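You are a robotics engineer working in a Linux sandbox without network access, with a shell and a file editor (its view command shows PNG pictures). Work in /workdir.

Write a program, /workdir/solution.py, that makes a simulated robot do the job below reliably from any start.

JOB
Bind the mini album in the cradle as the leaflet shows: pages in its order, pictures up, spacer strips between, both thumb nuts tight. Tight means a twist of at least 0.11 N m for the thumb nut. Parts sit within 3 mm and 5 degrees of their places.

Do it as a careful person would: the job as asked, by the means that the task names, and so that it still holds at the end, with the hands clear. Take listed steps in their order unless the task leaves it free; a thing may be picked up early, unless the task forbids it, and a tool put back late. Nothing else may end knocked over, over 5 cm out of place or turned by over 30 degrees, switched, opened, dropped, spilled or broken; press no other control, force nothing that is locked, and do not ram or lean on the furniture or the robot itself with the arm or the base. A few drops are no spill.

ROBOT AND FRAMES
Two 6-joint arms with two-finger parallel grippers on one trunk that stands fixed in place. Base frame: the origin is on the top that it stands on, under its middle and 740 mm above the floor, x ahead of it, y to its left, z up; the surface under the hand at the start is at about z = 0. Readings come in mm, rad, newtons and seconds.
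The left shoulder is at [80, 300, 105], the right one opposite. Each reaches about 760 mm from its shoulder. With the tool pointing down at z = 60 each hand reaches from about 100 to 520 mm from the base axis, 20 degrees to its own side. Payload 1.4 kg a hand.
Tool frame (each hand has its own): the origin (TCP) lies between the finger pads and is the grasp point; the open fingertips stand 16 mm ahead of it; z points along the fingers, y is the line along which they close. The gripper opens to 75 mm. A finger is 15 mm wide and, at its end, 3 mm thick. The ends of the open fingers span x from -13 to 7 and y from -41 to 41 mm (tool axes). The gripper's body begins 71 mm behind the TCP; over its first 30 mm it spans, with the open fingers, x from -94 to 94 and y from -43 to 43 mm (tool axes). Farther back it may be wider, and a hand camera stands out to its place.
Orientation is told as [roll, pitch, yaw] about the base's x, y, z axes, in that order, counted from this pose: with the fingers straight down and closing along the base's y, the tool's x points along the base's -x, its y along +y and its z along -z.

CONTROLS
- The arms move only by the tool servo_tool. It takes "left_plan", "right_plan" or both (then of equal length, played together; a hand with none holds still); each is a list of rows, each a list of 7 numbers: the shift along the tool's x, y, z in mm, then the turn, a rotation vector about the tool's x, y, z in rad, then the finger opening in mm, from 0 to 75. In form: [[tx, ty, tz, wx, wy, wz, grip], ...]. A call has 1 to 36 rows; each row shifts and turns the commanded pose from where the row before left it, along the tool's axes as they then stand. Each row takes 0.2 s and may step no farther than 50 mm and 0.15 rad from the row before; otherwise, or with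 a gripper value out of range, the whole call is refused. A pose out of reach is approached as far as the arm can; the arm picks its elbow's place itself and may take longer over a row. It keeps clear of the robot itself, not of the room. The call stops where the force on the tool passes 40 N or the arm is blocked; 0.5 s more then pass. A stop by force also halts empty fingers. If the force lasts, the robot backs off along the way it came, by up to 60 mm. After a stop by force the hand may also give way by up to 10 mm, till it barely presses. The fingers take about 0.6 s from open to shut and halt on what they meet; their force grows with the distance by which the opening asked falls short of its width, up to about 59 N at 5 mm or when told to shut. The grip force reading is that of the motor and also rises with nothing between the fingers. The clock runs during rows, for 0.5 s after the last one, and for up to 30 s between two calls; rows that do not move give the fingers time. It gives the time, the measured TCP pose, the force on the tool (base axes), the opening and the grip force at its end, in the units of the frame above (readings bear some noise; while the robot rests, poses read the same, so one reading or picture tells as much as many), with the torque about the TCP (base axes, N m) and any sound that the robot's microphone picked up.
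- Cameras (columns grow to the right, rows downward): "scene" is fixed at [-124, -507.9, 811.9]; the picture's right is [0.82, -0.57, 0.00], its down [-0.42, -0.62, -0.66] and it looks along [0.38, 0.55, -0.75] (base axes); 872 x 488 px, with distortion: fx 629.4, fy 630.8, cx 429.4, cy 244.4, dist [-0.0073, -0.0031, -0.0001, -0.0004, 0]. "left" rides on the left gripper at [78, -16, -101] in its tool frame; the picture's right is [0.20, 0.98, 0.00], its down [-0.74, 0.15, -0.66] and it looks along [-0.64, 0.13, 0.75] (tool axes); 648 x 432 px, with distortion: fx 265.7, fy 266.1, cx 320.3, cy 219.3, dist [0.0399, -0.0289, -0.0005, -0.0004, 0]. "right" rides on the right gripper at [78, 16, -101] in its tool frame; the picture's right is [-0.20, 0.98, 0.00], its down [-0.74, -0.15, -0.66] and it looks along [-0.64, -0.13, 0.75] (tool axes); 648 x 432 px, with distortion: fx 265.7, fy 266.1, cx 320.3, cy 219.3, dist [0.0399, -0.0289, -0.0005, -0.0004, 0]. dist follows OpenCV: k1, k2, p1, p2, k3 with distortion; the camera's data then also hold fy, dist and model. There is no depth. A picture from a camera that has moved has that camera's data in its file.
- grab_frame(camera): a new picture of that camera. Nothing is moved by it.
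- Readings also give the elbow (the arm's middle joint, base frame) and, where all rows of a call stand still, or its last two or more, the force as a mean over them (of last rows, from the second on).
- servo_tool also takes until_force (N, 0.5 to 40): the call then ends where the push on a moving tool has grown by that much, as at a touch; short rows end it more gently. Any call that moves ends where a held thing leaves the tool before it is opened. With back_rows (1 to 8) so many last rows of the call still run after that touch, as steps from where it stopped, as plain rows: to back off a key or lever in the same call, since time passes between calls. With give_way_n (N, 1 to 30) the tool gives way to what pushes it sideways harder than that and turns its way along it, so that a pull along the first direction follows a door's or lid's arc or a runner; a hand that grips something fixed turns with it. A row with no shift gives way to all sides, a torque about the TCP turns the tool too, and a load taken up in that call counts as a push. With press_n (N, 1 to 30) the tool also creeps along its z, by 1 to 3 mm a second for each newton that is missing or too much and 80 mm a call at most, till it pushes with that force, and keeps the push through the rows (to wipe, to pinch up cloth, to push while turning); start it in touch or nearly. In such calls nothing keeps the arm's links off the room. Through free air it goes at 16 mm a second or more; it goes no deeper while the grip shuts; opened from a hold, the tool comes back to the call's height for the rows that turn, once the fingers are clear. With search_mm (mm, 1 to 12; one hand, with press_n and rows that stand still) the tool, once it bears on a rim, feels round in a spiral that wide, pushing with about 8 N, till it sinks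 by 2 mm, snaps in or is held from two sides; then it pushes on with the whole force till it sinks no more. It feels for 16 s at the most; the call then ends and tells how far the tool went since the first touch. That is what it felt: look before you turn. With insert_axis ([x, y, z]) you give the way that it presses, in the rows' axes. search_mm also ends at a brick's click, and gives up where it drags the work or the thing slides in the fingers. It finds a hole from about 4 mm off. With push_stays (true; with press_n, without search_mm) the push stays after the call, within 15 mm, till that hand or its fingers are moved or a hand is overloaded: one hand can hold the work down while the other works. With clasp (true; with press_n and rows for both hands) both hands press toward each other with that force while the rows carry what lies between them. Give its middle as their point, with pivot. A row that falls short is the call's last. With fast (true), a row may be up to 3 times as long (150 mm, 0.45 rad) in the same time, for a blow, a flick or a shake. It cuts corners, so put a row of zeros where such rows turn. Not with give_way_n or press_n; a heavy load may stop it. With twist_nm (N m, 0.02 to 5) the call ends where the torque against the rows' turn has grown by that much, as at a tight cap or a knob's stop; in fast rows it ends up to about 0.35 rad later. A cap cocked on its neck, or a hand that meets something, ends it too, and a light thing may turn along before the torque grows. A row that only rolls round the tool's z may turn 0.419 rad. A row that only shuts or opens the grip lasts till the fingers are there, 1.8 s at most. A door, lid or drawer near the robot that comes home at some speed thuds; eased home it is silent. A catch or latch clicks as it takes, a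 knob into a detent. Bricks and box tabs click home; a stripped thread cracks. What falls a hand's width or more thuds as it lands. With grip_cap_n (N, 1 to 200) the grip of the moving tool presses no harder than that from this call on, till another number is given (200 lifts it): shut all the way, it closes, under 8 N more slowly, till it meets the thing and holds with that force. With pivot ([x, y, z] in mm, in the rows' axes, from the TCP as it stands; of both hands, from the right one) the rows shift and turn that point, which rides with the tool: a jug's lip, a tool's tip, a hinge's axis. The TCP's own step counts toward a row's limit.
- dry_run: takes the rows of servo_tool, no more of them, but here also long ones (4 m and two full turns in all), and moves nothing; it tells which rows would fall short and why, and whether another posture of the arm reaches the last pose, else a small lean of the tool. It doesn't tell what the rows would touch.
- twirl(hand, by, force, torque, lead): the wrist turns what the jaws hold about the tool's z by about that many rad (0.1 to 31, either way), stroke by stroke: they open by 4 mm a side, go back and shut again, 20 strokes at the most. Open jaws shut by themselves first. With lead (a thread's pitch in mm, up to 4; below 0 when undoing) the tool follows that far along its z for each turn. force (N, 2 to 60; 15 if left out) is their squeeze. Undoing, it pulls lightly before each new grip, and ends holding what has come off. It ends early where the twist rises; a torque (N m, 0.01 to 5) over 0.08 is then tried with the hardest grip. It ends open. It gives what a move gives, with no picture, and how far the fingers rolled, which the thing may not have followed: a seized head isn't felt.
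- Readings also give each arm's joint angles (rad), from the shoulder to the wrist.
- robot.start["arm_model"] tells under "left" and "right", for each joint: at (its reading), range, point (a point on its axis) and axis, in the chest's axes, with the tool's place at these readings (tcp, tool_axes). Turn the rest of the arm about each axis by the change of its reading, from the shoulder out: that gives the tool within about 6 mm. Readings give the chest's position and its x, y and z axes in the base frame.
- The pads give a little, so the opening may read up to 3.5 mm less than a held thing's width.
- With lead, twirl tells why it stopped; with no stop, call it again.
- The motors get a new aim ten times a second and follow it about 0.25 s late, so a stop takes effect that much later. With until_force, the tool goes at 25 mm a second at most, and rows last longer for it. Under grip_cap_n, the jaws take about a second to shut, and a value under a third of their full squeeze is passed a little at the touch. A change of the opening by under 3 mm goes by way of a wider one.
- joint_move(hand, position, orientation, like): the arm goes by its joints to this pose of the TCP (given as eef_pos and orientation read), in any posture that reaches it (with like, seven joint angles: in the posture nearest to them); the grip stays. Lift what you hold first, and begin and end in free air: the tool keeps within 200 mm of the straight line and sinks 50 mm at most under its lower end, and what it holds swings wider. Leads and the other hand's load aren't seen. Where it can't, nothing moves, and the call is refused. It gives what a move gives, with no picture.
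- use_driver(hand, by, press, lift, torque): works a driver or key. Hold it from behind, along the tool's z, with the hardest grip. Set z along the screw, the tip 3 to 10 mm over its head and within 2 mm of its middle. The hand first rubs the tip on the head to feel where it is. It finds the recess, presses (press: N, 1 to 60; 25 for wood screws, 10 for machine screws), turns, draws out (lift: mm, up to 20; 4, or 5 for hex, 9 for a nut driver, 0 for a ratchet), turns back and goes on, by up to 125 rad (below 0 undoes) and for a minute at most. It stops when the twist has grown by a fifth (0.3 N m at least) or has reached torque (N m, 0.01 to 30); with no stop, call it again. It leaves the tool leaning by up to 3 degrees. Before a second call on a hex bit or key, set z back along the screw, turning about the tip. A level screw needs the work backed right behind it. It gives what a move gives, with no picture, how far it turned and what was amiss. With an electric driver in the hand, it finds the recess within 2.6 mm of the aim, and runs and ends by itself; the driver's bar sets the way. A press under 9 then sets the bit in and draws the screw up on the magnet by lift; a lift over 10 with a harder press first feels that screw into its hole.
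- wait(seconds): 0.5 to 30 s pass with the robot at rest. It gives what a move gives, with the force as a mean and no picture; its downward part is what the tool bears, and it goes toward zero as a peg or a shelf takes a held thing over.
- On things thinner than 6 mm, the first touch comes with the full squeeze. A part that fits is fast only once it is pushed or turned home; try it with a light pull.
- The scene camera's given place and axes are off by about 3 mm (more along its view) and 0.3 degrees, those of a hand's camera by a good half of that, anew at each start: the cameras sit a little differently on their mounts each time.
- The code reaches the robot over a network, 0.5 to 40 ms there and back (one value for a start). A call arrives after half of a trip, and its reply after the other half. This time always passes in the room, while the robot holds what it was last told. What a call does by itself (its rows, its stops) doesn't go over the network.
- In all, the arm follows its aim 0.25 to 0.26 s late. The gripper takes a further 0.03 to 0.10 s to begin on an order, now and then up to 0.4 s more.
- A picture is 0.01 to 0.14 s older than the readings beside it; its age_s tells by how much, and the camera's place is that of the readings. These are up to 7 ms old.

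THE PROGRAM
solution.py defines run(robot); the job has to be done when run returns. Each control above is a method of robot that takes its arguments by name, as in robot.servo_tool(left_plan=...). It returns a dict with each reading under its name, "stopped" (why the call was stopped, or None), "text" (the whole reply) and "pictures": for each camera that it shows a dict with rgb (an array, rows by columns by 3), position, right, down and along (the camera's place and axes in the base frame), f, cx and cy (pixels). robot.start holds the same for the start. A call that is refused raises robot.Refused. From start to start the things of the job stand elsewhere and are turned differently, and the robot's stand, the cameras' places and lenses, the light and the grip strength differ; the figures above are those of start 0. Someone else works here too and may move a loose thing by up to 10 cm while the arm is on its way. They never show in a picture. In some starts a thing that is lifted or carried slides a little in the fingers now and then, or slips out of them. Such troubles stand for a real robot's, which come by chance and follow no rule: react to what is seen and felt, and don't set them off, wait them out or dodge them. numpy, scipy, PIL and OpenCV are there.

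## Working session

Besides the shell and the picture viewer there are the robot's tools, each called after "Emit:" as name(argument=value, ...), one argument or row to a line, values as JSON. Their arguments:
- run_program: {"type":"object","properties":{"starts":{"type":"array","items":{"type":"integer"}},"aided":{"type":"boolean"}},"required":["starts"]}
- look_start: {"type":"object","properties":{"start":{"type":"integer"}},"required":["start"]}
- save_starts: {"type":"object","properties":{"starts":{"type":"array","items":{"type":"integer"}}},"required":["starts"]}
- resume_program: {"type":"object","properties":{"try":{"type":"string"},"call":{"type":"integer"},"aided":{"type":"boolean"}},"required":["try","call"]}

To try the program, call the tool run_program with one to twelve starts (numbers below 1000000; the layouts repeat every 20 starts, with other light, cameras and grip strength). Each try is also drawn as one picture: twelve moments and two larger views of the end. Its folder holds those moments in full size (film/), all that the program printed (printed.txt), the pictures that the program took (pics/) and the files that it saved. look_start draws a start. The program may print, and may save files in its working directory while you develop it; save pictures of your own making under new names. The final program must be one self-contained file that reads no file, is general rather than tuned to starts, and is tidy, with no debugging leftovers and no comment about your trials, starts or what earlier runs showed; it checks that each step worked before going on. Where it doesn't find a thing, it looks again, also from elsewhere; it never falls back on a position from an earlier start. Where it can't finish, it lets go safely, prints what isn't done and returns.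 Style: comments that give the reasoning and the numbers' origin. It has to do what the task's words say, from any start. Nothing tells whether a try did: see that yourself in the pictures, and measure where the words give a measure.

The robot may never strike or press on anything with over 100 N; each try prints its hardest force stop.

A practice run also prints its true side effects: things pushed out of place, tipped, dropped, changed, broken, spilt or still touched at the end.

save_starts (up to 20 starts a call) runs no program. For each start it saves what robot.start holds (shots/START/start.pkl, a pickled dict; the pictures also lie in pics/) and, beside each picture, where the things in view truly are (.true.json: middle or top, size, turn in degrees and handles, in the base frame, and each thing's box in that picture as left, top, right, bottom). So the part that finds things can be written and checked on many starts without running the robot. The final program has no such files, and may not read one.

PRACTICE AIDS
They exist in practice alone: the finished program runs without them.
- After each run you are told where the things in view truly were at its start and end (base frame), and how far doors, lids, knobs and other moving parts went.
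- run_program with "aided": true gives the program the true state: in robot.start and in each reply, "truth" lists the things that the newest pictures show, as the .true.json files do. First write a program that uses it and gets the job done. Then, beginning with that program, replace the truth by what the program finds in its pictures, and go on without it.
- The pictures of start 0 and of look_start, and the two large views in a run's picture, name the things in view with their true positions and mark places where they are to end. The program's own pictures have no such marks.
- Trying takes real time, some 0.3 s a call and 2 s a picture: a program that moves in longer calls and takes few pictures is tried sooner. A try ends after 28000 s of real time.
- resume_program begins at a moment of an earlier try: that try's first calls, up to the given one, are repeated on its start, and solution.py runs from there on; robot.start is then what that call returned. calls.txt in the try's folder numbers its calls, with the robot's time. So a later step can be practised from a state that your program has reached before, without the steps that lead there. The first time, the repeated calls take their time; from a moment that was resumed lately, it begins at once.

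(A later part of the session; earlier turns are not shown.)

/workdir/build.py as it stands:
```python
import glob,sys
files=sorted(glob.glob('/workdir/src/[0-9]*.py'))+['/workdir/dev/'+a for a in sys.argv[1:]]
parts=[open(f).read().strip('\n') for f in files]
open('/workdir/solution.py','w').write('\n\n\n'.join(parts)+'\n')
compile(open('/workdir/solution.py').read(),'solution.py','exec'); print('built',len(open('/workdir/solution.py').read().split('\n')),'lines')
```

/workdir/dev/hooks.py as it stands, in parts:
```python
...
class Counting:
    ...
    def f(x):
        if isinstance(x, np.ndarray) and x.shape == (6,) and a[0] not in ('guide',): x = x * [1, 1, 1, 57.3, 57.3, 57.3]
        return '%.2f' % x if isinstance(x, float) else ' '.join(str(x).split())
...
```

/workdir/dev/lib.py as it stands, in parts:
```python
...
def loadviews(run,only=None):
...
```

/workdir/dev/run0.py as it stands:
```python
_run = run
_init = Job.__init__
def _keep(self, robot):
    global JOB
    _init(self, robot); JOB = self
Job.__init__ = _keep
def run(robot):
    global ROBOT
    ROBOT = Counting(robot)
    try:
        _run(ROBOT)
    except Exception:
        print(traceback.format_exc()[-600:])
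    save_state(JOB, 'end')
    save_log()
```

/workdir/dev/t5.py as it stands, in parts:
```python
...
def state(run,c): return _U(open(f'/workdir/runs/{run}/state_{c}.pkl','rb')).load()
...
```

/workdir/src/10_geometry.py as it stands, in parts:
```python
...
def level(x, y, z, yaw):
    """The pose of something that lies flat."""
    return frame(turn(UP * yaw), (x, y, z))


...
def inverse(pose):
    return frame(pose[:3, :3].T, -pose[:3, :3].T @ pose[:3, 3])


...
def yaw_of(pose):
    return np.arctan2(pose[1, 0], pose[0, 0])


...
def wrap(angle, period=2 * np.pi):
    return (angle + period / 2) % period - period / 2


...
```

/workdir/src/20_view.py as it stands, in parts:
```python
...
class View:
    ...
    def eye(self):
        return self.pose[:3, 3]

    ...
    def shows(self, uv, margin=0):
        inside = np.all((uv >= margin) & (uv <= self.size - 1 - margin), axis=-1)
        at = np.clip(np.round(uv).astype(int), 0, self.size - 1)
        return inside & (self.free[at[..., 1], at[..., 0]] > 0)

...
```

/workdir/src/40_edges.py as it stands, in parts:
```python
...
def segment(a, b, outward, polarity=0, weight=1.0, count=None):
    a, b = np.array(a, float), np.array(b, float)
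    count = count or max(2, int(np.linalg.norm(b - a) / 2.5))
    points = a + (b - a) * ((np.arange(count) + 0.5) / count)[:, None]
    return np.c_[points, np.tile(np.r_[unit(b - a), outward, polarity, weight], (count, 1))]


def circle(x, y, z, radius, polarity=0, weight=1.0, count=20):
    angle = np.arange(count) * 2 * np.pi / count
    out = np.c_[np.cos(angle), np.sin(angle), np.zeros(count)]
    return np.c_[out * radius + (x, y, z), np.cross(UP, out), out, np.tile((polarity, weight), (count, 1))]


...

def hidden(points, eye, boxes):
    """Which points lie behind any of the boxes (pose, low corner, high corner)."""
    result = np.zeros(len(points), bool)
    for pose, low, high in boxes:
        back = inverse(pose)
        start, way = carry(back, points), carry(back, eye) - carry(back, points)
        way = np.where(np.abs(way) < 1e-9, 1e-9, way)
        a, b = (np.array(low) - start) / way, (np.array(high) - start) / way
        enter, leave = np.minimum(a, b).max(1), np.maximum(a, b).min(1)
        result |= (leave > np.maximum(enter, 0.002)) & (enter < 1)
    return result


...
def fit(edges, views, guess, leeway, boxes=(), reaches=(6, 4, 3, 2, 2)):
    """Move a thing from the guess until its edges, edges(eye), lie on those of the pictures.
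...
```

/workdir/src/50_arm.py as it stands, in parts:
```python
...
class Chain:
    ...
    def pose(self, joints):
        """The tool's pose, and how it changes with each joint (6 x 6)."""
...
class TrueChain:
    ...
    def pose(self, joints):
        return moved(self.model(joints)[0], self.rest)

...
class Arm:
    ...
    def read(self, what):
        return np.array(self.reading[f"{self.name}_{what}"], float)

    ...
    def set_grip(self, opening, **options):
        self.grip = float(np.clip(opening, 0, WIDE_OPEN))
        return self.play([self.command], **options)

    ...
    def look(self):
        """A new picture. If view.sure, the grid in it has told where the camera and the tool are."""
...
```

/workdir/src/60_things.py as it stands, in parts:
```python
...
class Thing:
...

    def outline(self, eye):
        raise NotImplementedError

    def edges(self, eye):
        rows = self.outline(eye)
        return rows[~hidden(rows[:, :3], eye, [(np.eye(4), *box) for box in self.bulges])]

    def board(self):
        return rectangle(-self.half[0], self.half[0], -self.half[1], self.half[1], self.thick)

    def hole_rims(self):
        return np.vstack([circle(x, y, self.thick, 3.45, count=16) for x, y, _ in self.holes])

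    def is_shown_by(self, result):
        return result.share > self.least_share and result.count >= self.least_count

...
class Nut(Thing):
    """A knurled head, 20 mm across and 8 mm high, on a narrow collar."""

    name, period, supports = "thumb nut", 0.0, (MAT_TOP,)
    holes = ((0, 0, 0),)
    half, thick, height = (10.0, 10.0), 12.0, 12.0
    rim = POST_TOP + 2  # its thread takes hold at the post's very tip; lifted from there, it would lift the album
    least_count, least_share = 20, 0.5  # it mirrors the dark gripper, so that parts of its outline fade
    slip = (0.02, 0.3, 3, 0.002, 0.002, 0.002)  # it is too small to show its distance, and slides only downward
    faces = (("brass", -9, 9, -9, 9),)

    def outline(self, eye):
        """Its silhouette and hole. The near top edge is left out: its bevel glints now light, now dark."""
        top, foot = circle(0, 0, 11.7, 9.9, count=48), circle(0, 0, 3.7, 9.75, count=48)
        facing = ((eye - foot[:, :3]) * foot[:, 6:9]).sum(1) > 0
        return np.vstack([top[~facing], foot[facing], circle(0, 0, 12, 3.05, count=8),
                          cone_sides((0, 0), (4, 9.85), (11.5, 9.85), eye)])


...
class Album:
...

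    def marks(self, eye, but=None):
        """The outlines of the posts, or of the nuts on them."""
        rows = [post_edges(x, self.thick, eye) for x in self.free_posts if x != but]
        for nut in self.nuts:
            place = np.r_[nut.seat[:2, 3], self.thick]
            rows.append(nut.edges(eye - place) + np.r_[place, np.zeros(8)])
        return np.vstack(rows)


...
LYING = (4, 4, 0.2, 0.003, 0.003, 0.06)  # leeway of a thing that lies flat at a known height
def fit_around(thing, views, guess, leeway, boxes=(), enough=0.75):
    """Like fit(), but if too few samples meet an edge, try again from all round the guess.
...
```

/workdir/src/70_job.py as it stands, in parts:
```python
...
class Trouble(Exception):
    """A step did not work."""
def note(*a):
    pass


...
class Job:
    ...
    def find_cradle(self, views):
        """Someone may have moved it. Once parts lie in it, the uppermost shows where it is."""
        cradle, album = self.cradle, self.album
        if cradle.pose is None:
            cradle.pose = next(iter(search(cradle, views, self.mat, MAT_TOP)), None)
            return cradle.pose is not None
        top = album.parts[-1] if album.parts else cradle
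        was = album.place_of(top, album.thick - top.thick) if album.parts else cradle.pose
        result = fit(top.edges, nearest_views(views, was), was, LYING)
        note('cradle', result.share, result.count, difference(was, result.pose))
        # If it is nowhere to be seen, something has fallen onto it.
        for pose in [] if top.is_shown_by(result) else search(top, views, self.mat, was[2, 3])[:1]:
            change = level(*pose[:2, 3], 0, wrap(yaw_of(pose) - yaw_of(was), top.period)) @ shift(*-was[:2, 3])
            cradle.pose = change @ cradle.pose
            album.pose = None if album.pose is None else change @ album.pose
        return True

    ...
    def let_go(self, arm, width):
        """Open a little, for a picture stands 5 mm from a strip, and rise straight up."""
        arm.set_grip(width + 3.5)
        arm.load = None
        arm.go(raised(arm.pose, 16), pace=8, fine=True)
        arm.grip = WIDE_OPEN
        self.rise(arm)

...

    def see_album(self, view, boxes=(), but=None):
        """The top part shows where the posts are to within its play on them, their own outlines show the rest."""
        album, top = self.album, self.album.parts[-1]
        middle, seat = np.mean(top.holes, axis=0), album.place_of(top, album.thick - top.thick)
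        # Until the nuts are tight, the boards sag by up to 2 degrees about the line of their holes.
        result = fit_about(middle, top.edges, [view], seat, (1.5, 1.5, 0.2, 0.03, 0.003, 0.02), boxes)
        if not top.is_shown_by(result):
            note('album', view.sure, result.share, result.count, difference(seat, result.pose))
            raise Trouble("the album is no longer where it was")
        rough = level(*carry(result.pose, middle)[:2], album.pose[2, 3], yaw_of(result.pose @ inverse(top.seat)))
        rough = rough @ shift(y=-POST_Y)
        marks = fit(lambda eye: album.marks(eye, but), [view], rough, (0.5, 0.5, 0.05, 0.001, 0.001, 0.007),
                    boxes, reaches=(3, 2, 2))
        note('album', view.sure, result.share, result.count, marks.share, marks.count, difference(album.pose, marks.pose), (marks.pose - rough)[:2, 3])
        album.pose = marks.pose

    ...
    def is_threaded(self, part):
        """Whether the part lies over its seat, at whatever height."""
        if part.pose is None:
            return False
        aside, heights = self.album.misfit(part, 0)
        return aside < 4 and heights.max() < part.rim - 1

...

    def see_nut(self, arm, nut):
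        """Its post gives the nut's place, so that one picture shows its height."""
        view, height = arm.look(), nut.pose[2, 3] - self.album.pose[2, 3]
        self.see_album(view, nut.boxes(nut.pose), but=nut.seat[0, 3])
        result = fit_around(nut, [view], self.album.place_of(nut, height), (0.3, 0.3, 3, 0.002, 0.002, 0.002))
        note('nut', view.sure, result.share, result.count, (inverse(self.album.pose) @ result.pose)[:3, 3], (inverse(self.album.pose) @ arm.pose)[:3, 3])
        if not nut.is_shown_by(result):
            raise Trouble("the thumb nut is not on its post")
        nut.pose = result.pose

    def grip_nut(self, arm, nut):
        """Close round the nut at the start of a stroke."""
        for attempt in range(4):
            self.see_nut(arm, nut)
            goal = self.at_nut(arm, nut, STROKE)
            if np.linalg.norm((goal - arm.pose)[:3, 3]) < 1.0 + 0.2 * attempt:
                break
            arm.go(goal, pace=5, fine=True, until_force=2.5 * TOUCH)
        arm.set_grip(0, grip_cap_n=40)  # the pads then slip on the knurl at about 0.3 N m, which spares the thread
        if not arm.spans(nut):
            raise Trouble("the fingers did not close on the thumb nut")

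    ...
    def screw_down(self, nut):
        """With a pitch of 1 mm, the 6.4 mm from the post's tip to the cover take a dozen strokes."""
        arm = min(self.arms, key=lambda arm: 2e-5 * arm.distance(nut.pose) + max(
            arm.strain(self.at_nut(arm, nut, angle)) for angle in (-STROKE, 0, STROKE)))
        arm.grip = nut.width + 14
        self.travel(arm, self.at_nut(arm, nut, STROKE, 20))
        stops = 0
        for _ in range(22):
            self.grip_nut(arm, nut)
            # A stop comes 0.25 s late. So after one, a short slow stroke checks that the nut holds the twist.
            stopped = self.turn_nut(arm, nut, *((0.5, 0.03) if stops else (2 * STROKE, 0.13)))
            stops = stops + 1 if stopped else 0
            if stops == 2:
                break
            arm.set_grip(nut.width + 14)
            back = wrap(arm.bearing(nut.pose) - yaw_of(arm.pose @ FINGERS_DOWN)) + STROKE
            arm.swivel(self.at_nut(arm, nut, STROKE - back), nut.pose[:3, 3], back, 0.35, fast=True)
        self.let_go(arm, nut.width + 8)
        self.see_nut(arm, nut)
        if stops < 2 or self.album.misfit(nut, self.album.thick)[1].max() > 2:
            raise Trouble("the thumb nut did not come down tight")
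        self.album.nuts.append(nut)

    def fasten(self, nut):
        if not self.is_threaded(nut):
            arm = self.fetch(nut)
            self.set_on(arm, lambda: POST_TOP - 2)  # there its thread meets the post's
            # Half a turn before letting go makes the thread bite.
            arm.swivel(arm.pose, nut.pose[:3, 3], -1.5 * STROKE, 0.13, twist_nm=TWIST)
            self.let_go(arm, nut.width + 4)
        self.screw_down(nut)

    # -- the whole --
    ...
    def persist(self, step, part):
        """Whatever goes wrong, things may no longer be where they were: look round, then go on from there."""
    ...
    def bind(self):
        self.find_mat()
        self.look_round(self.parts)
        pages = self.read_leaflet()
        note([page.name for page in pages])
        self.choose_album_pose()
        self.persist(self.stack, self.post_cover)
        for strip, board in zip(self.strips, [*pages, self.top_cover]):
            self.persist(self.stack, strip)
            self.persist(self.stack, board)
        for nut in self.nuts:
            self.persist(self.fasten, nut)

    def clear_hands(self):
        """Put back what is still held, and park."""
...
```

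```bash
cd /workdir/dev; cat > t6.py <<'E'
from t5 import *
import re
def lower(cls,ymin,z):
    old=cls.outline
    def outline(self,eye):
        rows=old(self,eye); n=len(self.board()); b=rows[:n]
        near=((eye-b[:,:3])*b[:,6:9]).sum(1)>0
        b[near&(b[:,1]>ymin),2]=z
        return rows
    return outline
for run in ('032_start20','032_start22','032_start30','032_start32'):
    job=state(run,max(int(f.split('_')[-1][:-4]) for f in glob.glob(f'/workdir/runs/{run}/state_*.pkl')))
    V=loadviews(run)
    for cls,ymin in ((PatternedCover,8),(PostCover,-99)):
        old=cls.outline; part=cls()
        for where in ('see_lying','see_held','see_seated','see_nut'):
            vs=[v for v in V if v.where.startswith(where)]
            if where=='see_nut': vs=vs[:14:2] if cls is PatternedCover else []
            out=[]
            for z in (3,0.6,0.3,0):
                cls.outline=old; cls.outline=lower(cls,ymin,z); res=[]
                for v in vs:
                    t=[t for t in v.truth if t['name']==part.name]
                    if not t: continue
                    t=t[0]
                    if where=='see_held':
                        if v.load!=part.name: continue
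                        g=v.tool@v.in_hand; lee=part.slip
                    elif where=='see_lying':
                        if np.linalg.norm(np.array(t['centre'][:2])-v.tool[:2,3])>10: continue
                        g=level(*t['centre'][:2],20,np.radians(t['yaw'])); lee=LYING
                    else:
                        if abs(t['foot_top_z'][1]-(68 if cls is PatternedCover else 76))>1.5 or t['foot_top_z'][0]<30: continue
                        if cls is PostCover and len(res): continue
                        g=level(*t['centre'][:2],64.6 if cls is PatternedCover else 32,np.radians(t['yaw'])); lee=(1.5,1.5,.2,.03,.003,.02)
                    r=fit(part.edges,[v],g,lee); res.append([r.share,*(r.pose[:2,3]-t['centre'][:2]),np.degrees(wrap(yaw_of(r.pose)-np.radians(t['yaw'])))])
                if res: res=np.array(res); out.append(f'z{z}: {res.mean(0)}')
            cls.outline=old
            if out: print(run[4:],part.name[:4],where,len(res),*out)
E
python t6.py
```

```text
start20 patt see_lying 3 z3: [ 0.92 -1.46  0.55 -0.22] z0.6: [ 0.93 -1.46  0.6  -0.19] z0.3: [ 0.93 -1.46  0.61 -0.19] z0: [ 0.92 -1.45  0.62 -0.18]
start20 patt see_held 7 z3: [ 0.91 -0.61  0.89 -0.28] z0.6: [ 0.95 -0.62  0.91 -0.27] z0.3: [ 0.95 -0.62  0.92 -0.26] z0: [ 0.95 -0.62  0.93 -0.26]
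start20 patt see_seated 1 z3: [ 0.88 -0.25  0.61 -0.3 ] z0.6: [ 0.88 -0.26  0.69 -0.26] z0.3: [ 0.88 -0.26  0.7  -0.25] z0: [ 0.89 -0.27  0.71 -0.24]
start20 patt see_nut 5 z3: [0.71 0.9  0.89 0.3 ] z0.6: [0.68 1.17 0.92 0.11] z0.3: [0.69 1.08 0.89 0.18] z0: [0.68 1.2  1.07 0.14]
start20 post see_lying 3 z3: [ 0.91 -1.4   0.86 -0.2 ] z0.6: [ 0.93 -1.39  1.01 -0.19] z0.3: [ 0.93 -1.39  1.04 -0.19] z0: [ 0.92 -1.39  1.06 -0.19]
start20 post see_held 7 z3: [ 0.86 -0.36  0.79 -0.23] z0.6: [ 0.88 -0.35  1.17 -0.2 ] z0.3: [ 0.88 -0.35  1.21 -0.2 ] z0: [ 0.88 -0.34  1.25 -0.19]
start20 post see_seated 1 z3: [ 0.84 -0.09  0.6  -0.06] z0.6: [ 0.84 -0.09  0.77 -0.07] z0.3: [ 0.84 -0.09  0.79 -0.07] z0: [ 0.84 -0.09  0.81 -0.07]
start22 patt see_lying 4 z3: [ 0.55 -1.45  0.93  0.17] z0.6: [ 0.58 -1.81  0.9   0.44] z0.3: [ 0.59 -1.85  0.91  0.44] z0: [ 0.6  -1.88  0.92  0.44]
start22 patt see_held 5 z3: [ 0.88 -2.1   1.21 -0.18] z0.6: [ 0.92 -2.1   1.22 -0.18] z0.3: [ 0.91 -2.1   1.23 -0.17] z0: [ 0.92 -2.1   1.25 -0.16]
start22 patt see_seated 1 z3: [ 0.57 -1.31  0.44  0.93] z0.6: [ 0.83 -1.93  1.   -0.04] z0.3: [ 0.78 -1.87  1.02  0.08] z0: [ 0.86 -1.96  1.   -0.1 ]
start22 patt see_nut 7 z3: [ 0.65 -0.28  0.83  0.53] z0.6: [ 0.7  -0.65  0.56  0.16] z0.3: [ 0.7  -0.67  0.6   0.13] z0: [ 0.7  -0.61  0.65 -0.09]
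start22 post see_lying 3 z3: [ 0.55 -1.41  0.83  1.54] z0.6: [ 0.56 -1.17  0.95  2.01] z0.3: [ 0.57 -1.18  0.94  2.02] z0: [ 0.56 -1.17  0.96  2.02]
start22 post see_held 6 z3: [ 0.88 -2.08  1.25 -0.11] z0.6: [ 0.87 -2.08  1.36 -0.11] z0.3: [ 0.87 -2.08  1.39 -0.1 ] z0: [ 0.87 -2.08  1.42 -0.1 ]
start22 post see_seated 1 z3: [ 0.91 -2.18  0.67 -0.09] z0.6: [ 0.92 -2.18  0.8  -0.08] z0.3: [ 0.91 -2.18  0.8  -0.08] z0: [ 0.9  -2.18  0.81 -0.08]
start30 patt see_lying 4 z3: [0.86 2.63 0.08 0.2 ] z0.6: [0.88 2.69 0.13 0.31] z0.3: [0.85 2.61 0.12 0.2 ] z0: [0.83 2.58 0.12 0.17]
start30 patt see_held 9 z3: [ 0.88  0.94 -0.62  0.21] z0.6: [ 0.92  0.94 -0.58  0.22] z0.3: [ 0.92  0.94 -0.56  0.22] z0: [ 0.92  0.93 -0.56  0.23]
start30 patt see_seated 1 z3: [ 0.88  0.76 -1.07  0.25] z0.6: [ 0.86  0.75 -0.93  0.28] z0.3: [ 0.86  0.75 -0.92  0.28] z0: [ 0.85  0.74 -0.91  0.28]
start30 patt see_nut 7 z3: [ 0.65  1.86 -0.61  0.38] z0.6: [ 0.74  1.04 -0.69  0.41] z0.3: [ 0.74  0.97 -0.68  0.4 ] z0: [ 0.74  0.88 -0.67  0.39]
start30 post see_lying 3 z3: [ 0.84  2.71 -0.68  0.2 ] z0.6: [ 0.86  2.78 -0.47  0.27] z0.3: [ 0.84  2.75 -0.45  0.23] z0: [ 0.85  2.78 -0.43  0.27]
start30 post see_held 13 z3: [ 0.87  0.7  -1.08  0.32] z0.6: [ 0.88  0.7  -0.87  0.33] z0.3: [ 0.88  0.7  -0.85  0.34] z0: [ 0.88  0.7  -0.83  0.34]
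start30 post see_seated 1 z3: [ 0.9   0.38 -0.99  0.31] z0.6: [ 0.9   0.38 -0.87  0.31] z0.3: [ 0.9   0.39 -0.86  0.31] z0: [ 0.9   0.39 -0.84  0.31]
start32 patt see_lying 3 z3: [ 0.91  2.4  -0.24  0.19] z0.6: [ 0.92  2.39 -0.18  0.23] z0.3: [ 0.92  2.39 -0.18  0.23] z0: [ 0.92  2.39 -0.18  0.23]
start32 patt see_held 8 z3: [ 0.89  1.52 -0.72  0.04] z0.6: [ 0.92  1.49 -0.7   0.06] z0.3: [ 0.92  1.48 -0.7   0.06] z0: [ 0.92  1.47 -0.69  0.06]
start32 patt see_seated 1 z3: [ 0.8   1.59 -0.93  0.07] z0.6: [ 0.82  1.55 -0.93  0.08] z0.3: [ 0.82  1.54 -0.93  0.09] z0: [ 0.83  1.53 -0.93  0.09]
start32 patt see_nut 7 z3: [ 0.82  1.04 -0.59  0.13] z0.6: [ 0.82  1.05 -0.59  0.13] z0.3: [ 0.82  1.05 -0.59  0.13] z0: [ 0.82  1.06 -0.59  0.12]
start32 post see_lying 3 z3: [ 0.89  2.43 -0.34  0.18] z0.6: [ 0.89  2.43 -0.61  0.19] z0.3: [ 0.89  2.44 -0.65  0.2 ] z0: [ 0.9   2.44 -0.68  0.19]
start32 post see_held 9 z3: [ 0.8   1.21 -0.33  0.25] z0.6: [ 0.81  1.24 -0.39  0.24] z0.3: [ 0.81  1.28 -0.42  0.24] z0: [ 0.81  1.33 -0.45  0.24]
start32 post see_seated 1 z3: [ 0.82  0.92 -0.36  0.78] z0.6: [ 0.82  1.02 -0.4   0.78] z0.3: [ 0.83  1.02 -0.4   0.77] z0: [ 0.82  1.04 -0.4   0.77]
```

```bash
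cd /workdir; python - <<'E'
import re
p='src/60_things.py'; s=open(p).read()
s=s.replace('''    def outline(self, eye):
        return np.vstack([self.board(), self.hole_rims(), segment((-55, 8.1, 3), (55, 8.1, 3), (0, 1, 0), -1)])
''','''    def outline(self, eye):
        """Its sides are as dark as its spine, so along the spine's near sides it is the lower edge that shows."""
        board = self.board()
        board[facing(board, eye) & (board[:, 1] > 8), 2] = 0.4
        return np.vstack([board, self.hole_rims(), segment((-55, 8.1, 3), (55, 8.1, 3), (0, 1, 0), -1)])
''')
s=s.replace('''        facing = ((eye - foot[:, :3]) * foot[:, 6:9]).sum(1) > 0
        return np.vstack([top[~facing], foot[facing], circle(0, 0, 12, 3.05, count=8),''','''        return np.vstack([top[~facing(top, eye)], foot[facing(foot, eye)], circle(0, 0, 12, 3.05, count=8),''')
s=s.replace('''    faces = (("brass", -9, 9, -9, 9),)
''','''    faces = (("brass", -9, 9, -9, 9),)
    views = ()  # the newest pictures of it on its post
''')
s=s.replace('''    def marks(self, eye, but=None):''','''    def marks(self, eye):''').replace('''for x in self.free_posts if x != but]''','''for x in self.free_posts]''')
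open(p,'w').write(s)
p='src/40_edges.py'; s=open(p).read()
s=s.replace('''def hidden(points''','''def facing(rows, eye):
    """Which samples have their outward side turned toward the eye."""
    return ((eye - rows[:, :3]) * rows[:, 6:9]).sum(1) > 0


def hidden(points''')
open(p,'w').write(s)
p='src/70_job.py'; s=open(p).read()
s=s.replace("def see_album(self, view, boxes=(), but=None):","def see_album(self, view, boxes):")
s=s.replace('''        marks = fit(lambda eye: album.marks(eye, but), [view], rough, (0.5, 0.5, 0.05, 0.001, 0.001, 0.007),
                    boxes, reaches=(3, 2, 2))''','''        marks = fit(album.marks, [view], rough, (0.5, 0.5, 0.05, 0.001, 0.001, 0.007), boxes, reaches=(3, 2, 2))''')
a=s.index("    def see_nut("); b=s.index("    def grip_nut(")
s=s[:a]+'''    def see_nut(self, arm, nut):
        """One picture leaves the nut's distance open; the newest one from another side settles that."""
        view = arm.look()
        nut.views = [other for other in nut.views if np.linalg.norm(other.eye - view.eye) > 80][-1:] + [view]
        result = fit_around(nut, nut.views, level(*nut.pose[:3, 3], 0), (2.1, 2.1, 2.1, 0.002, 0.002, 0.002))
        note('nut', view.sure, len(nut.views), result.share, result.count, (inverse(self.album.pose) @ result.pose)[:3, 3], (inverse(self.album.pose) @ arm.pose)[:3, 3])
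        nut.pose = result.pose
        if not (nut.is_shown_by(result) and self.is_threaded(nut)):
            raise Trouble("the thumb nut is not on its post")

'''+s[b:]
s=s.replace('''            arm.set_grip(nut.width + 14)
            back =''','''            arm.set_grip(nut.width + 14)
            self.see_nut(arm, nut)
            back =''')
s=s.replace('''    def fasten(self, nut):
        if not self.is_threaded(nut):''','''    def fasten(self, nut):
        nut.views = ()
        if not self.is_threaded(nut):''')
s=s.replace('''            self.let_go(arm, nut.width + 4)
        self.screw_down(nut)''','''            self.let_go(arm, nut.width + 4)
            self.see_nut(arm, nut)
        self.screw_down(nut)''')
s=s.replace('''            self.persist(self.fasten, nut)
''','''            self.persist(self.fasten, nut)
        self.persist(self.fasten, self.album.nuts.pop(0))  # tightening the second may have eased the first
''')
s=s.replace('''            cradle.pose = change @ cradle.pose
            album.pose = None if album.pose is None else change @ album.pose
''','''            for thing in [cradle, album, *self.parts]:
                if thing.pose is not None:
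                    thing.pose = change @ thing.pose
''')
open(p,'w').write(s)
E
python build.py hooks.py run0.py; grep -n "change @" src/70_job.py
```

```text
built 1787 lines
119:                    thing.pose = change @ thing.pose
```

Emit:
run_program(
  starts=[20,22,34,35,36,37,38,39],
  aided=true,
)

```text
start 20: the program ran to its end; ended at 777 s after 601 calls; force stops 1, the hardest at 46 N; side effects: none; picture: runs/033_start20/film.png
truly, at the start (base frame, mm): binding cradle middle [230.0, 20.0, 23.0], turned -90.0 degrees; post cover middle [225.0, -295.0, 42.0], turned -90.0 degrees; spacer strip middle [182.0, -145.0, 22.0], turned -89.0 degrees; album page middle [335.0, 181.0, 23.0], turned -87.0 degrees; spacer strip middle [236.0, -145.0, 22.0], turned -92.0 degrees; album page middle [225.0, 331.0, 23.0], turned -89.0 degrees; spacer strip middle [290.0, -145.0, 22.0], turned -90.0 degrees; album page middle [335.0, 331.0, 23.0], turned -91.0 degrees; spacer strip middle [344.0, -145.0, 22.0], turned -88.0 degrees; album page middle [225.0, 181.0, 23.0], turned -93.0 degrees; spacer strip middle [398.0, -145.0, 22.0], turned -91.0 degrees; patterned cover middle [335.0, -295.0, 22.0], turned -92.0 degrees; thumb nut middle [360.0, 55.0, 14.0], turned 90.0 degrees; thumb nut middle [351.0, -30.0, 14.0], turned -4.0 degrees; drying rest middle [280.0, 335.0, 14.0], turned -90.0 degrees; drying rest middle [280.0, -295.0, 14.0], turned -90.0 degrees
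truly, at the end (base frame, mm): binding cradle middle [230.0, 20.0, 23.0], turned -90.0 degrees; post cover middle [329.0, 32.0, 36.0], turned -111.0 degrees; spacer strip middle [344.0, 27.0, 21.0], turned -111.0 degrees; album page middle [325.0, 28.0, 24.0], turned -111.0 degrees; spacer strip middle [346.0, 26.0, 28.0], turned -111.0 degrees; album page middle [325.0, 28.0, 30.0], turned -111.0 degrees; spacer strip middle [343.0, 27.0, 15.0], turned -111.0 degrees; album page middle [327.0, 27.0, 37.0], turned -111.0 degrees; spacer strip middle [347.0, 25.0, 34.0], turned -111.0 degrees; album page middle [328.0, 27.0, 43.0], turned -110.0 degrees; spacer strip middle [348.0, 25.0, 40.0], turned -111.0 degrees; patterned cover middle [331.0, 31.0, 48.0], turned -111.0 degrees; thumb nut middle [364.0, 56.0, 57.0], turned 98.0 degrees; thumb nut middle [337.0, -9.0, 51.0], turned 26.0 degrees; drying rest middle [280.0, 335.0, 14.0], turned -90.0 degrees; drying rest middle [280.0, -295.0, 14.0], turned -90.0 degrees
Trouble: the thumb nut caught on its way down.
Trouble: the album is no longer where it was.
Trouble: the album is no longer where it was.
Trouble: the album is no longer where it was.
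Trouble: the album is no longer where it was.
Stopped: 5 attempts at the thumb nut have failed.
Not done: thumb nut.

start 22: the program ran to its end; ended at 747 s after 591 calls; force stops 0; side effects: none; picture: runs/033_start22/film.png
truly, at the start (base frame, mm): binding cradle middle [230.0, -80.0, 23.0], turned -90.0 degrees; post cover middle [225.0, -395.0, 42.0], turned -90.0 degrees; spacer strip middle [182.0, -245.0, 22.0], turned -89.0 degrees; album page middle [335.0, 81.0, 23.0], turned -87.0 degrees; spacer strip middle [236.0, -245.0, 22.0], turned -92.0 degrees; album page middle [225.0, 231.0, 23.0], turned -89.0 degrees; spacer strip middle [290.0, -245.0, 22.0], turned -90.0 degrees; album page middle [335.0, 231.0, 23.0], turned -91.0 degrees; spacer strip middle [344.0, -245.0, 22.0], turned -88.0 degrees; album page middle [225.0, 81.0, 23.0], turned -93.0 degrees; spacer strip middle [398.0, -245.0, 22.0], turned -91.0 degrees; patterned cover middle [335.0, -395.0, 22.0], turned -92.0 degrees; thumb nut middle [351.0, -28.0, 14.0], turned 14.0 degrees; thumb nut middle [367.0, -130.0, 14.0], turned -36.0 degrees; drying rest middle [290.0, -245.0, 14.0], turned -90.0 degrees; drying rest middle [280.0, 235.0, 14.0], turned -90.0 degrees
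truly, at the end (base frame, mm): binding cradle middle [230.0, -80.0, 23.0], turned -90.0 degrees; post cover middle [230.0, -79.0, 54.0], turned -90.0 degrees; album page middle [230.0, -83.0, 42.0], turned -90.0 degrees; spacer strip middle [249.0, -80.0, 56.0], turned -91.0 degrees; album page middle [230.0, -85.0, 48.0], turned -90.0 degrees; spacer strip middle [249.0, -80.0, 43.0], turned 90.0 degrees; album page middle [229.0, -85.0, 55.0], turned -90.0 degrees; spacer strip middle [249.0, -80.0, 50.0], turned -90.0 degrees; album page middle [229.0, -84.0, 61.0], turned -90.0 degrees; spacer strip middle [249.0, -80.0, 63.0], turned 90.0 degrees; patterned cover middle [230.0, -80.0, 66.0], turned -90.0 degrees; thumb nut middle [249.0, -44.0, 74.0], turned 42.0 degrees; thumb nut middle [248.0, -114.0, 74.0], turned 1.0 degrees; drying rest middle [280.0, -395.0, 14.0], turned -90.0 degrees; drying rest middle [290.0, -245.0, 14.0], turned -90.0 degrees; drying rest middle [280.0, 235.0, 14.0], turned -90.0 degrees
The album is bound and both nuts are tight.

start 34: the program ran to its end; ended at 839 s after 659 calls; force stops 0; side effects: none; picture: runs/033_start34/film.png
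truly, at the start (base frame, mm): binding cradle middle [230.0, 20.0, 23.0], turned -90.0 degrees; post cover middle [225.0, -295.0, 42.0], turned -90.0 degrees; spacer strip middle [182.0, -145.0, 22.0], turned -89.0 degrees; album page middle [335.0, 181.0, 23.0], turned -87.0 degrees; album page middle [225.0, 331.0, 23.0], turned -89.0 degrees; spacer strip middle [290.0, -145.0, 22.0], turned -90.0 degrees; album page middle [335.0, 331.0, 23.0], turned -91.0 degrees; spacer strip middle [344.0, -145.0, 22.0], turned -88.0 degrees; album page middle [225.0, 181.0, 23.0], turned -93.0 degrees; spacer strip middle [398.0, -145.0, 22.0], turned -91.0 degrees; patterned cover middle [335.0, -295.0, 22.0], turned -92.0 degrees; thumb nut middle [360.0, 55.0, 14.0], turned 90.0 degrees; drying rest middle [280.0, -295.0, 14.0], turned -90.0 degrees; drying rest middle [280.0, 335.0, 14.0], turned -90.0 degrees; drying rest middle [280.0, 185.0, 14.0], turned -90.0 degrees; drying rest middle [290.0, -145.0, 14.0], turned -90.0 degrees
truly, at the end (base frame, mm): binding cradle middle [230.0, 20.0, 23.0], turned -90.0 degrees; post cover middle [230.0, 20.0, 54.0], turned -91.0 degrees; album page middle [230.0, 14.0, 42.0], turned -91.0 degrees; album page middle [230.0, 15.0, 48.0], turned -91.0 degrees; album page middle [230.0, 15.0, 55.0], turned -91.0 degrees; album page middle [230.0, 15.0, 61.0], turned -92.0 degrees; patterned cover middle [230.0, 19.0, 66.0], turned -91.0 degrees; thumb nut middle [248.0, -16.0, 74.0], turned 82.0 degrees; thumb nut middle [249.0, 54.0, 74.0], turned -90.0 degrees; drying rest middle [280.0, 335.0, 14.0], turned -90.0 degrees; drying rest middle [280.0, -295.0, 14.0], turned -90.0 degrees; drying rest middle [280.0, 185.0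, 14.0], turned -90.0 degrees; drying rest middle [290.0, -145.0, 14.0], turned -90.0 degrees; napkin middle [208.0, -732.0, 23.0], its own corners [[228.0, -704.0, 2.0], [259.0, -773.0, 20.0], [283.0, -785.0, 47.0], [115.0, -799.0, 0.0]], 27% lying open; project board middle [290.0, 20.0, 4.0], turned -90.0 degrees; pen pot middle [595.0, -535.0, 49.0], turned 90.0 degrees
The album is bound and both nuts are tight.

start 35: the program ran to its end; ended at 545 s after 462 calls; force stops 0; side effects: none; picture: runs/033_start35/film.png
truly, at the start (base frame, mm): binding cradle middle [234.0, 51.0, 23.0], turned 12.0 degrees; post cover middle [225.0, -245.0, 42.0], turned -90.0 degrees; spacer strip middle [182.0, -95.0, 22.0], turned -89.0 degrees; album page middle [335.0, 231.0, 23.0], turned -87.0 degrees; spacer strip middle [236.0, -95.0, 22.0], turned -92.0 degrees; album page middle [225.0, 381.0, 23.0], turned -89.0 degrees; spacer strip middle [290.0, -95.0, 22.0], turned -90.0 degrees; album page middle [335.0, 381.0, 23.0], turned -91.0 degrees; spacer strip middle [344.0, -95.0, 22.0], turned -88.0 degrees; album page middle [225.0, 231.0, 23.0], turned -93.0 degrees; spacer strip middle [398.0, -95.0, 22.0], turned -91.0 degrees; patterned cover middle [335.0, -245.0, 22.0], turned -92.0 degrees; thumb nut middle [360.0, 105.0, 14.0], turned 90.0 degrees; thumb nut middle [360.0, 35.0, 14.0], turned 90.0 degrees; drying rest middle [280.0, -245.0, 14.0], turned -90.0 degrees; drying rest middle [280.0, 235.0, 14.0], turned -90.0 degrees
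truly, at the end (base frame, mm): binding cradle middle [234.0, 51.0, 23.0], turned 12.0 degrees; post cover middle [234.0, 51.0, 54.0], turned -168.0 degrees; spacer strip middle [238.0, 32.0, 43.0], turned -167.0 degrees; album page middle [230.0, 49.0, 42.0], turned -168.0 degrees; album page middle [229.0, 49.0, 48.0], turned -167.0 degrees; spacer strip middle [238.0, 31.0, 50.0], turned -168.0 degrees; album page middle [230.0, 49.0, 54.0], turned -168.0 degrees; spacer strip middle [238.0, 32.0, 37.0], turned -168.0 degrees; album page middle [230.0, 50.0, 60.0], turned -167.0 degrees; spacer strip middle [238.0, 32.0, 56.0], turned -168.0 degrees; patterned cover middle [234.0, 50.0, 65.0], turned -168.0 degrees; thumb nut middle [360.0, 105.0, 14.0], turned 90.0 degrees; thumb nut middle [359.0, 36.0, 14.0], turned 93.0 degrees; drying rest middle [280.0, 385.0, 14.0], turned -90.0 degrees; drying rest middle [280.0, -245.0, 14.0], turned -90.0 degrees; drying rest middle [280.0, 235.0, 14.0], turned -90.0 degrees
Trouble: the thumb nut is not in the fingers as it was.
Trouble: the thumb nut is not in the fingers as it was.
Trouble: the thumb nut is not in the fingers as it was.
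Trouble: the thumb nut is not in the fingers as it was.
Trouble: the thumb nut is not in the fingers as it was.
Stopped: 5 attempts at the thumb nut have failed.
Not done: thumb nut, thumb nut.

start 36: the program ran to its end; ended at 881 s after 703 calls; force stops 0; side effects: none; picture: runs/033_start36/film.png
truly, at the start (base frame, mm): binding cradle middle [230.0, 20.0, 23.0], turned -90.0 degrees; post cover middle [225.0, -295.0, 42.0], turned -90.0 degrees; spacer strip middle [182.0, -145.0, 22.0], turned -89.0 degrees; album page middle [335.0, 181.0, 23.0], turned -87.0 degrees; spacer strip middle [236.0, -145.0, 22.0], turned -92.0 degrees; album page middle [225.0, 331.0, 23.0], turned -89.0 degrees; spacer strip middle [290.0, -145.0, 22.0], turned -90.0 degrees; album page middle [335.0, 331.0, 23.0], turned -91.0 degrees; spacer strip middle [344.0, -145.0, 22.0], turned -88.0 degrees; album page middle [225.0, 181.0, 23.0], turned -93.0 degrees; spacer strip middle [398.0, -145.0, 22.0], turned -91.0 degrees; patterned cover middle [335.0, -295.0, 22.0], turned -92.0 degrees; thumb nut middle [360.0, 55.0, 14.0], turned 90.0 degrees; thumb nut middle [360.0, -15.0, 14.0], turned 90.0 degrees; drying rest middle [280.0, 335.0, 14.0], turned -90.0 degrees; drying rest middle [280.0, -295.0, 14.0], turned -90.0 degrees
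truly, at the end (base frame, mm): binding cradle middle [230.0, 20.0, 23.0], turned -90.0 degrees; post cover middle [230.0, 20.0, 54.0], turned -90.0 degrees; spacer strip middle [250.0, 20.0, 50.0], turned -90.0 degrees; album page middle [230.0, 16.0, 42.0], turned -90.0 degrees; spacer strip middle [250.0, 19.0, 56.0], turned -91.0 degrees; album page middle [230.0, 15.0, 48.0], turned -90.0 degrees; spacer strip middle [249.0, 20.0, 37.0], turned -90.0 degrees; album page middle [230.0, 16.0, 55.0], turned -90.0 degrees; spacer strip middle [249.0, 21.0, 43.0], turned 90.0 degrees; album page middle [230.0, 16.0, 61.0], turned -90.0 degrees; spacer strip middle [250.0, 20.0, 63.0], turned 90.0 degrees; patterned cover middle [230.0, 21.0, 66.0], turned -91.0 degrees; thumb nut middle [249.0, 55.0, 74.0], turned 54.0 degrees; thumb nut middle [249.0, -15.0, 74.0], turned 146.0 degrees; drying rest middle [280.0, 335.0, 14.0], turned -90.0 degrees; drying rest middle [280.0, -295.0, 14.0], turned -90.0 degrees
Trouble: the thumb nut is no longer where it was.
The album is bound and both nuts are tight.

start 37: the program ran to its end; ended at 739 s after 570 calls; force stops 1, the hardest at 45 N; side effects: none; picture: runs/033_start37/film.png
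truly, at the start (base frame, mm): binding cradle middle [230.0, 20.0, 23.0], turned -90.0 degrees; post cover middle [225.0, -295.0, 42.0], turned -90.0 degrees; spacer strip middle [182.0, -145.0, 22.0], turned -89.0 degrees; album page middle [335.0, 181.0, 23.0], turned -87.0 degrees; spacer strip middle [236.0, -145.0, 22.0], turned -92.0 degrees; album page middle [225.0, 331.0, 23.0], turned -89.0 degrees; spacer strip middle [290.0, -145.0, 22.0], turned -90.0 degrees; album page middle [335.0, 331.0, 23.0], turned -91.0 degrees; spacer strip middle [344.0, -145.0, 22.0], turned -88.0 degrees; album page middle [225.0, 181.0, 23.0], turned -93.0 degrees; spacer strip middle [398.0, -145.0, 22.0], turned -91.0 degrees; patterned cover middle [335.0, -295.0, 22.0], turned -92.0 degrees; thumb nut middle [368.0, 65.0, 14.0], turned -97.0 degrees; thumb nut middle [372.0, 3.0, 14.0], turned -136.0 degrees; drying rest middle [280.0, 335.0, 14.0], turned -90.0 degrees; drying rest middle [280.0, -295.0, 14.0], turned -90.0 degrees
truly, at the end (base frame, mm): binding cradle middle [230.0, 20.0, 23.0], turned -90.0 degrees; post cover middle [403.0, 35.0, 30.0], turned -164.0 degrees; spacer strip middle [409.0, 16.0, 13.0], turned -164.0 degrees; album page middle [398.0, 33.0, 18.0], turned -163.0 degrees; spacer strip middle [409.0, 17.0, 32.0], turned -164.0 degrees; album page middle [398.0, 33.0, 24.0], turned -164.0 degrees; spacer strip middle [409.0, 16.0, 26.0], turned -164.0 degrees; album page middle [398.0, 33.0, 31.0], turned -164.0 degrees; spacer strip middle [409.0, 16.0, 19.0], turned -164.0 degrees; album page middle [398.0, 33.0, 37.0], turned -164.0 degrees; spacer strip middle [408.0, 16.0, 39.0], turned 16.0 degrees; patterned cover middle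 [403.0, 34.0, 42.0], turned -164.0 degrees; thumb nut middle [442.0, 26.0, 50.0], turned -168.0 degrees; thumb nut middle [375.0, 7.0, 56.0], turned -144.0 degrees; drying rest middle [280.0, 335.0, 14.0], turned -90.0 degrees; drying rest middle [280.0, -295.0, 14.0], turned -90.0 degrees
Trouble: the thumb nut caught on its way down.
Trouble: the album is no longer where it was.
Trouble: the album is no longer where it was.
Trouble: the album is no longer where it was.
Trouble: the album is no longer where it was.
Stopped: 5 attempts at the thumb nut have failed.
Not done: thumb nut.

start 38: the program ran to its end; ended at 782 s after 603 calls; force stops 0; side effects: none; picture: runs/033_start38/film.png
truly, at the start (base frame, mm): binding cradle middle [230.0, 20.0, 23.0], turned -90.0 degrees; post cover middle [225.0, -295.0, 42.0], turned -90.0 degrees; spacer strip middle [182.0, -145.0, 22.0], turned -89.0 degrees; album page middle [335.0, 181.0, 23.0], turned -87.0 degrees; spacer strip middle [236.0, -145.0, 22.0], turned -92.0 degrees; album page middle [225.0, 331.0, 23.0], turned -89.0 degrees; spacer strip middle [290.0, -145.0, 22.0], turned -90.0 degrees; album page middle [335.0, 331.0, 23.0], turned -91.0 degrees; spacer strip middle [344.0, -145.0, 22.0], turned -88.0 degrees; album page middle [225.0, 181.0, 23.0], turned -93.0 degrees; spacer strip middle [398.0, -145.0, 22.0], turned -91.0 degrees; patterned cover middle [335.0, -295.0, 22.0], turned -92.0 degrees; thumb nut middle [360.0, 55.0, 14.0], turned 90.0 degrees; thumb nut middle [360.0, -15.0, 14.0], turned 90.0 degrees; drying rest middle [280.0, -295.0, 14.0], turned -90.0 degrees; drying rest middle [280.0, 335.0, 14.0], turned -90.0 degrees
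truly, at the end (base frame, mm): binding cradle middle [230.0, 20.0, 23.0], turned -90.0 degrees; post cover middle [230.0, 20.0, 54.0], turned -90.0 degrees; album page middle [231.0, 15.0, 42.0], turned -90.0 degrees; album page middle [231.0, 16.0, 48.0], turned -90.0 degrees; album page middle [230.0, 15.0, 55.0], turned -91.0 degrees; album page middle [230.0, 15.0, 61.0], turned -90.0 degrees; patterned cover middle [231.0, 21.0, 66.0], turned -90.0 degrees; thumb nut middle [249.0, 55.0, 74.0], turned 90.0 degrees; thumb nut middle [249.0, -15.0, 74.0], turned 123.0 degrees; drying rest middle [280.0, 335.0, 14.0], turned -90.0 degrees; drying rest middle [280.0, -295.0, 14.0], turned -90.0 degrees; drying rest middle [280.0, 185.0, 14.0], turned -90.0 degrees; drying rest middle [290.0, -145.0, 14.0], turned -90.0 degrees; napkin middle [208.0, -732.0, 23.0], its own corners [[228.0, -704.0, 2.0], [259.0, -773.0, 20.0], [283.0, -785.0, 47.0], [115.0, -799.0, 0.0]], 27% lying open; project board middle [290.0, 20.0, 4.0], turned -90.0 degrees; pen pot middle [595.0, -535.0, 49.0], turned 90.0 degrees
The album is bound and both nuts are tight.

start 39: the program ran to its end; ended at 834 s after 647 calls; force stops 0; side effects: none; picture: runs/033_start39/film.png
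truly, at the start (base frame, mm): binding cradle middle [228.0, 38.0, 23.0], turned -4.0 degrees; post cover middle [225.0, -295.0, 42.0], turned -90.0 degrees; spacer strip middle [182.0, -145.0, 22.0], turned -89.0 degrees; album page middle [335.0, 181.0, 23.0], turned -87.0 degrees; spacer strip middle [236.0, -145.0, 22.0], turned -92.0 degrees; album page middle [225.0, 331.0, 23.0], turned -89.0 degrees; spacer strip middle [290.0, -145.0, 22.0], turned -90.0 degrees; album page middle [335.0, 331.0, 23.0], turned -91.0 degrees; spacer strip middle [344.0, -145.0, 22.0], turned -88.0 degrees; album page middle [225.0, 181.0, 23.0], turned -93.0 degrees; spacer strip middle [398.0, -145.0, 22.0], turned -91.0 degrees; patterned cover middle [335.0, -295.0, 22.0], turned -92.0 degrees; thumb nut middle [345.0, 71.0, 14.0], turned 131.0 degrees; thumb nut middle [360.0, -15.0, 14.0], turned 90.0 degrees; drying rest middle [280.0, -295.0, 14.0], turned -90.0 degrees; drying rest middle [280.0, 335.0, 14.0], turned -90.0 degrees
truly, at the end (base frame, mm): binding cradle middle [228.0, 38.0, 23.0], turned -4.0 degrees; post cover middle [228.0, 38.0, 54.0], turned -4.0 degrees; album page middle [233.0, 38.0, 42.0], turned -4.0 degrees; album page middle [233.0, 38.0, 48.0], turned -4.0 degrees; spacer strip middle [229.0, 57.0, 43.0], turned 176.0 degrees; album page middle [233.0, 38.0, 55.0], turned -4.0 degrees; spacer strip middle [229.0, 57.0, 50.0], turned -4.0 degrees; album page middle [233.0, 37.0, 61.0], turned -4.0 degrees; patterned cover middle [229.0, 38.0, 66.0], turned -4.0 degrees; thumb nut middle [265.0, 54.0, 74.0], turned 128.0 degrees; thumb nut middle [195.0, 59.0, 74.0], turned 89.0 degrees; drying rest middle [280.0, 335.0, 14.0],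 turned -90.0 degrees; drying rest middle [280.0, -295.0, 14.0], turned -90.0 degrees; drying rest middle [280.0, 185.0, 14.0], turned -90.0 degrees; drying rest middle [290.0, -145.0, 14.0], turned -90.0 degrees; project board middle [290.0, 20.0, 4.0], turned -90.0 degrees
The album is bound and both nuts are tight.
```

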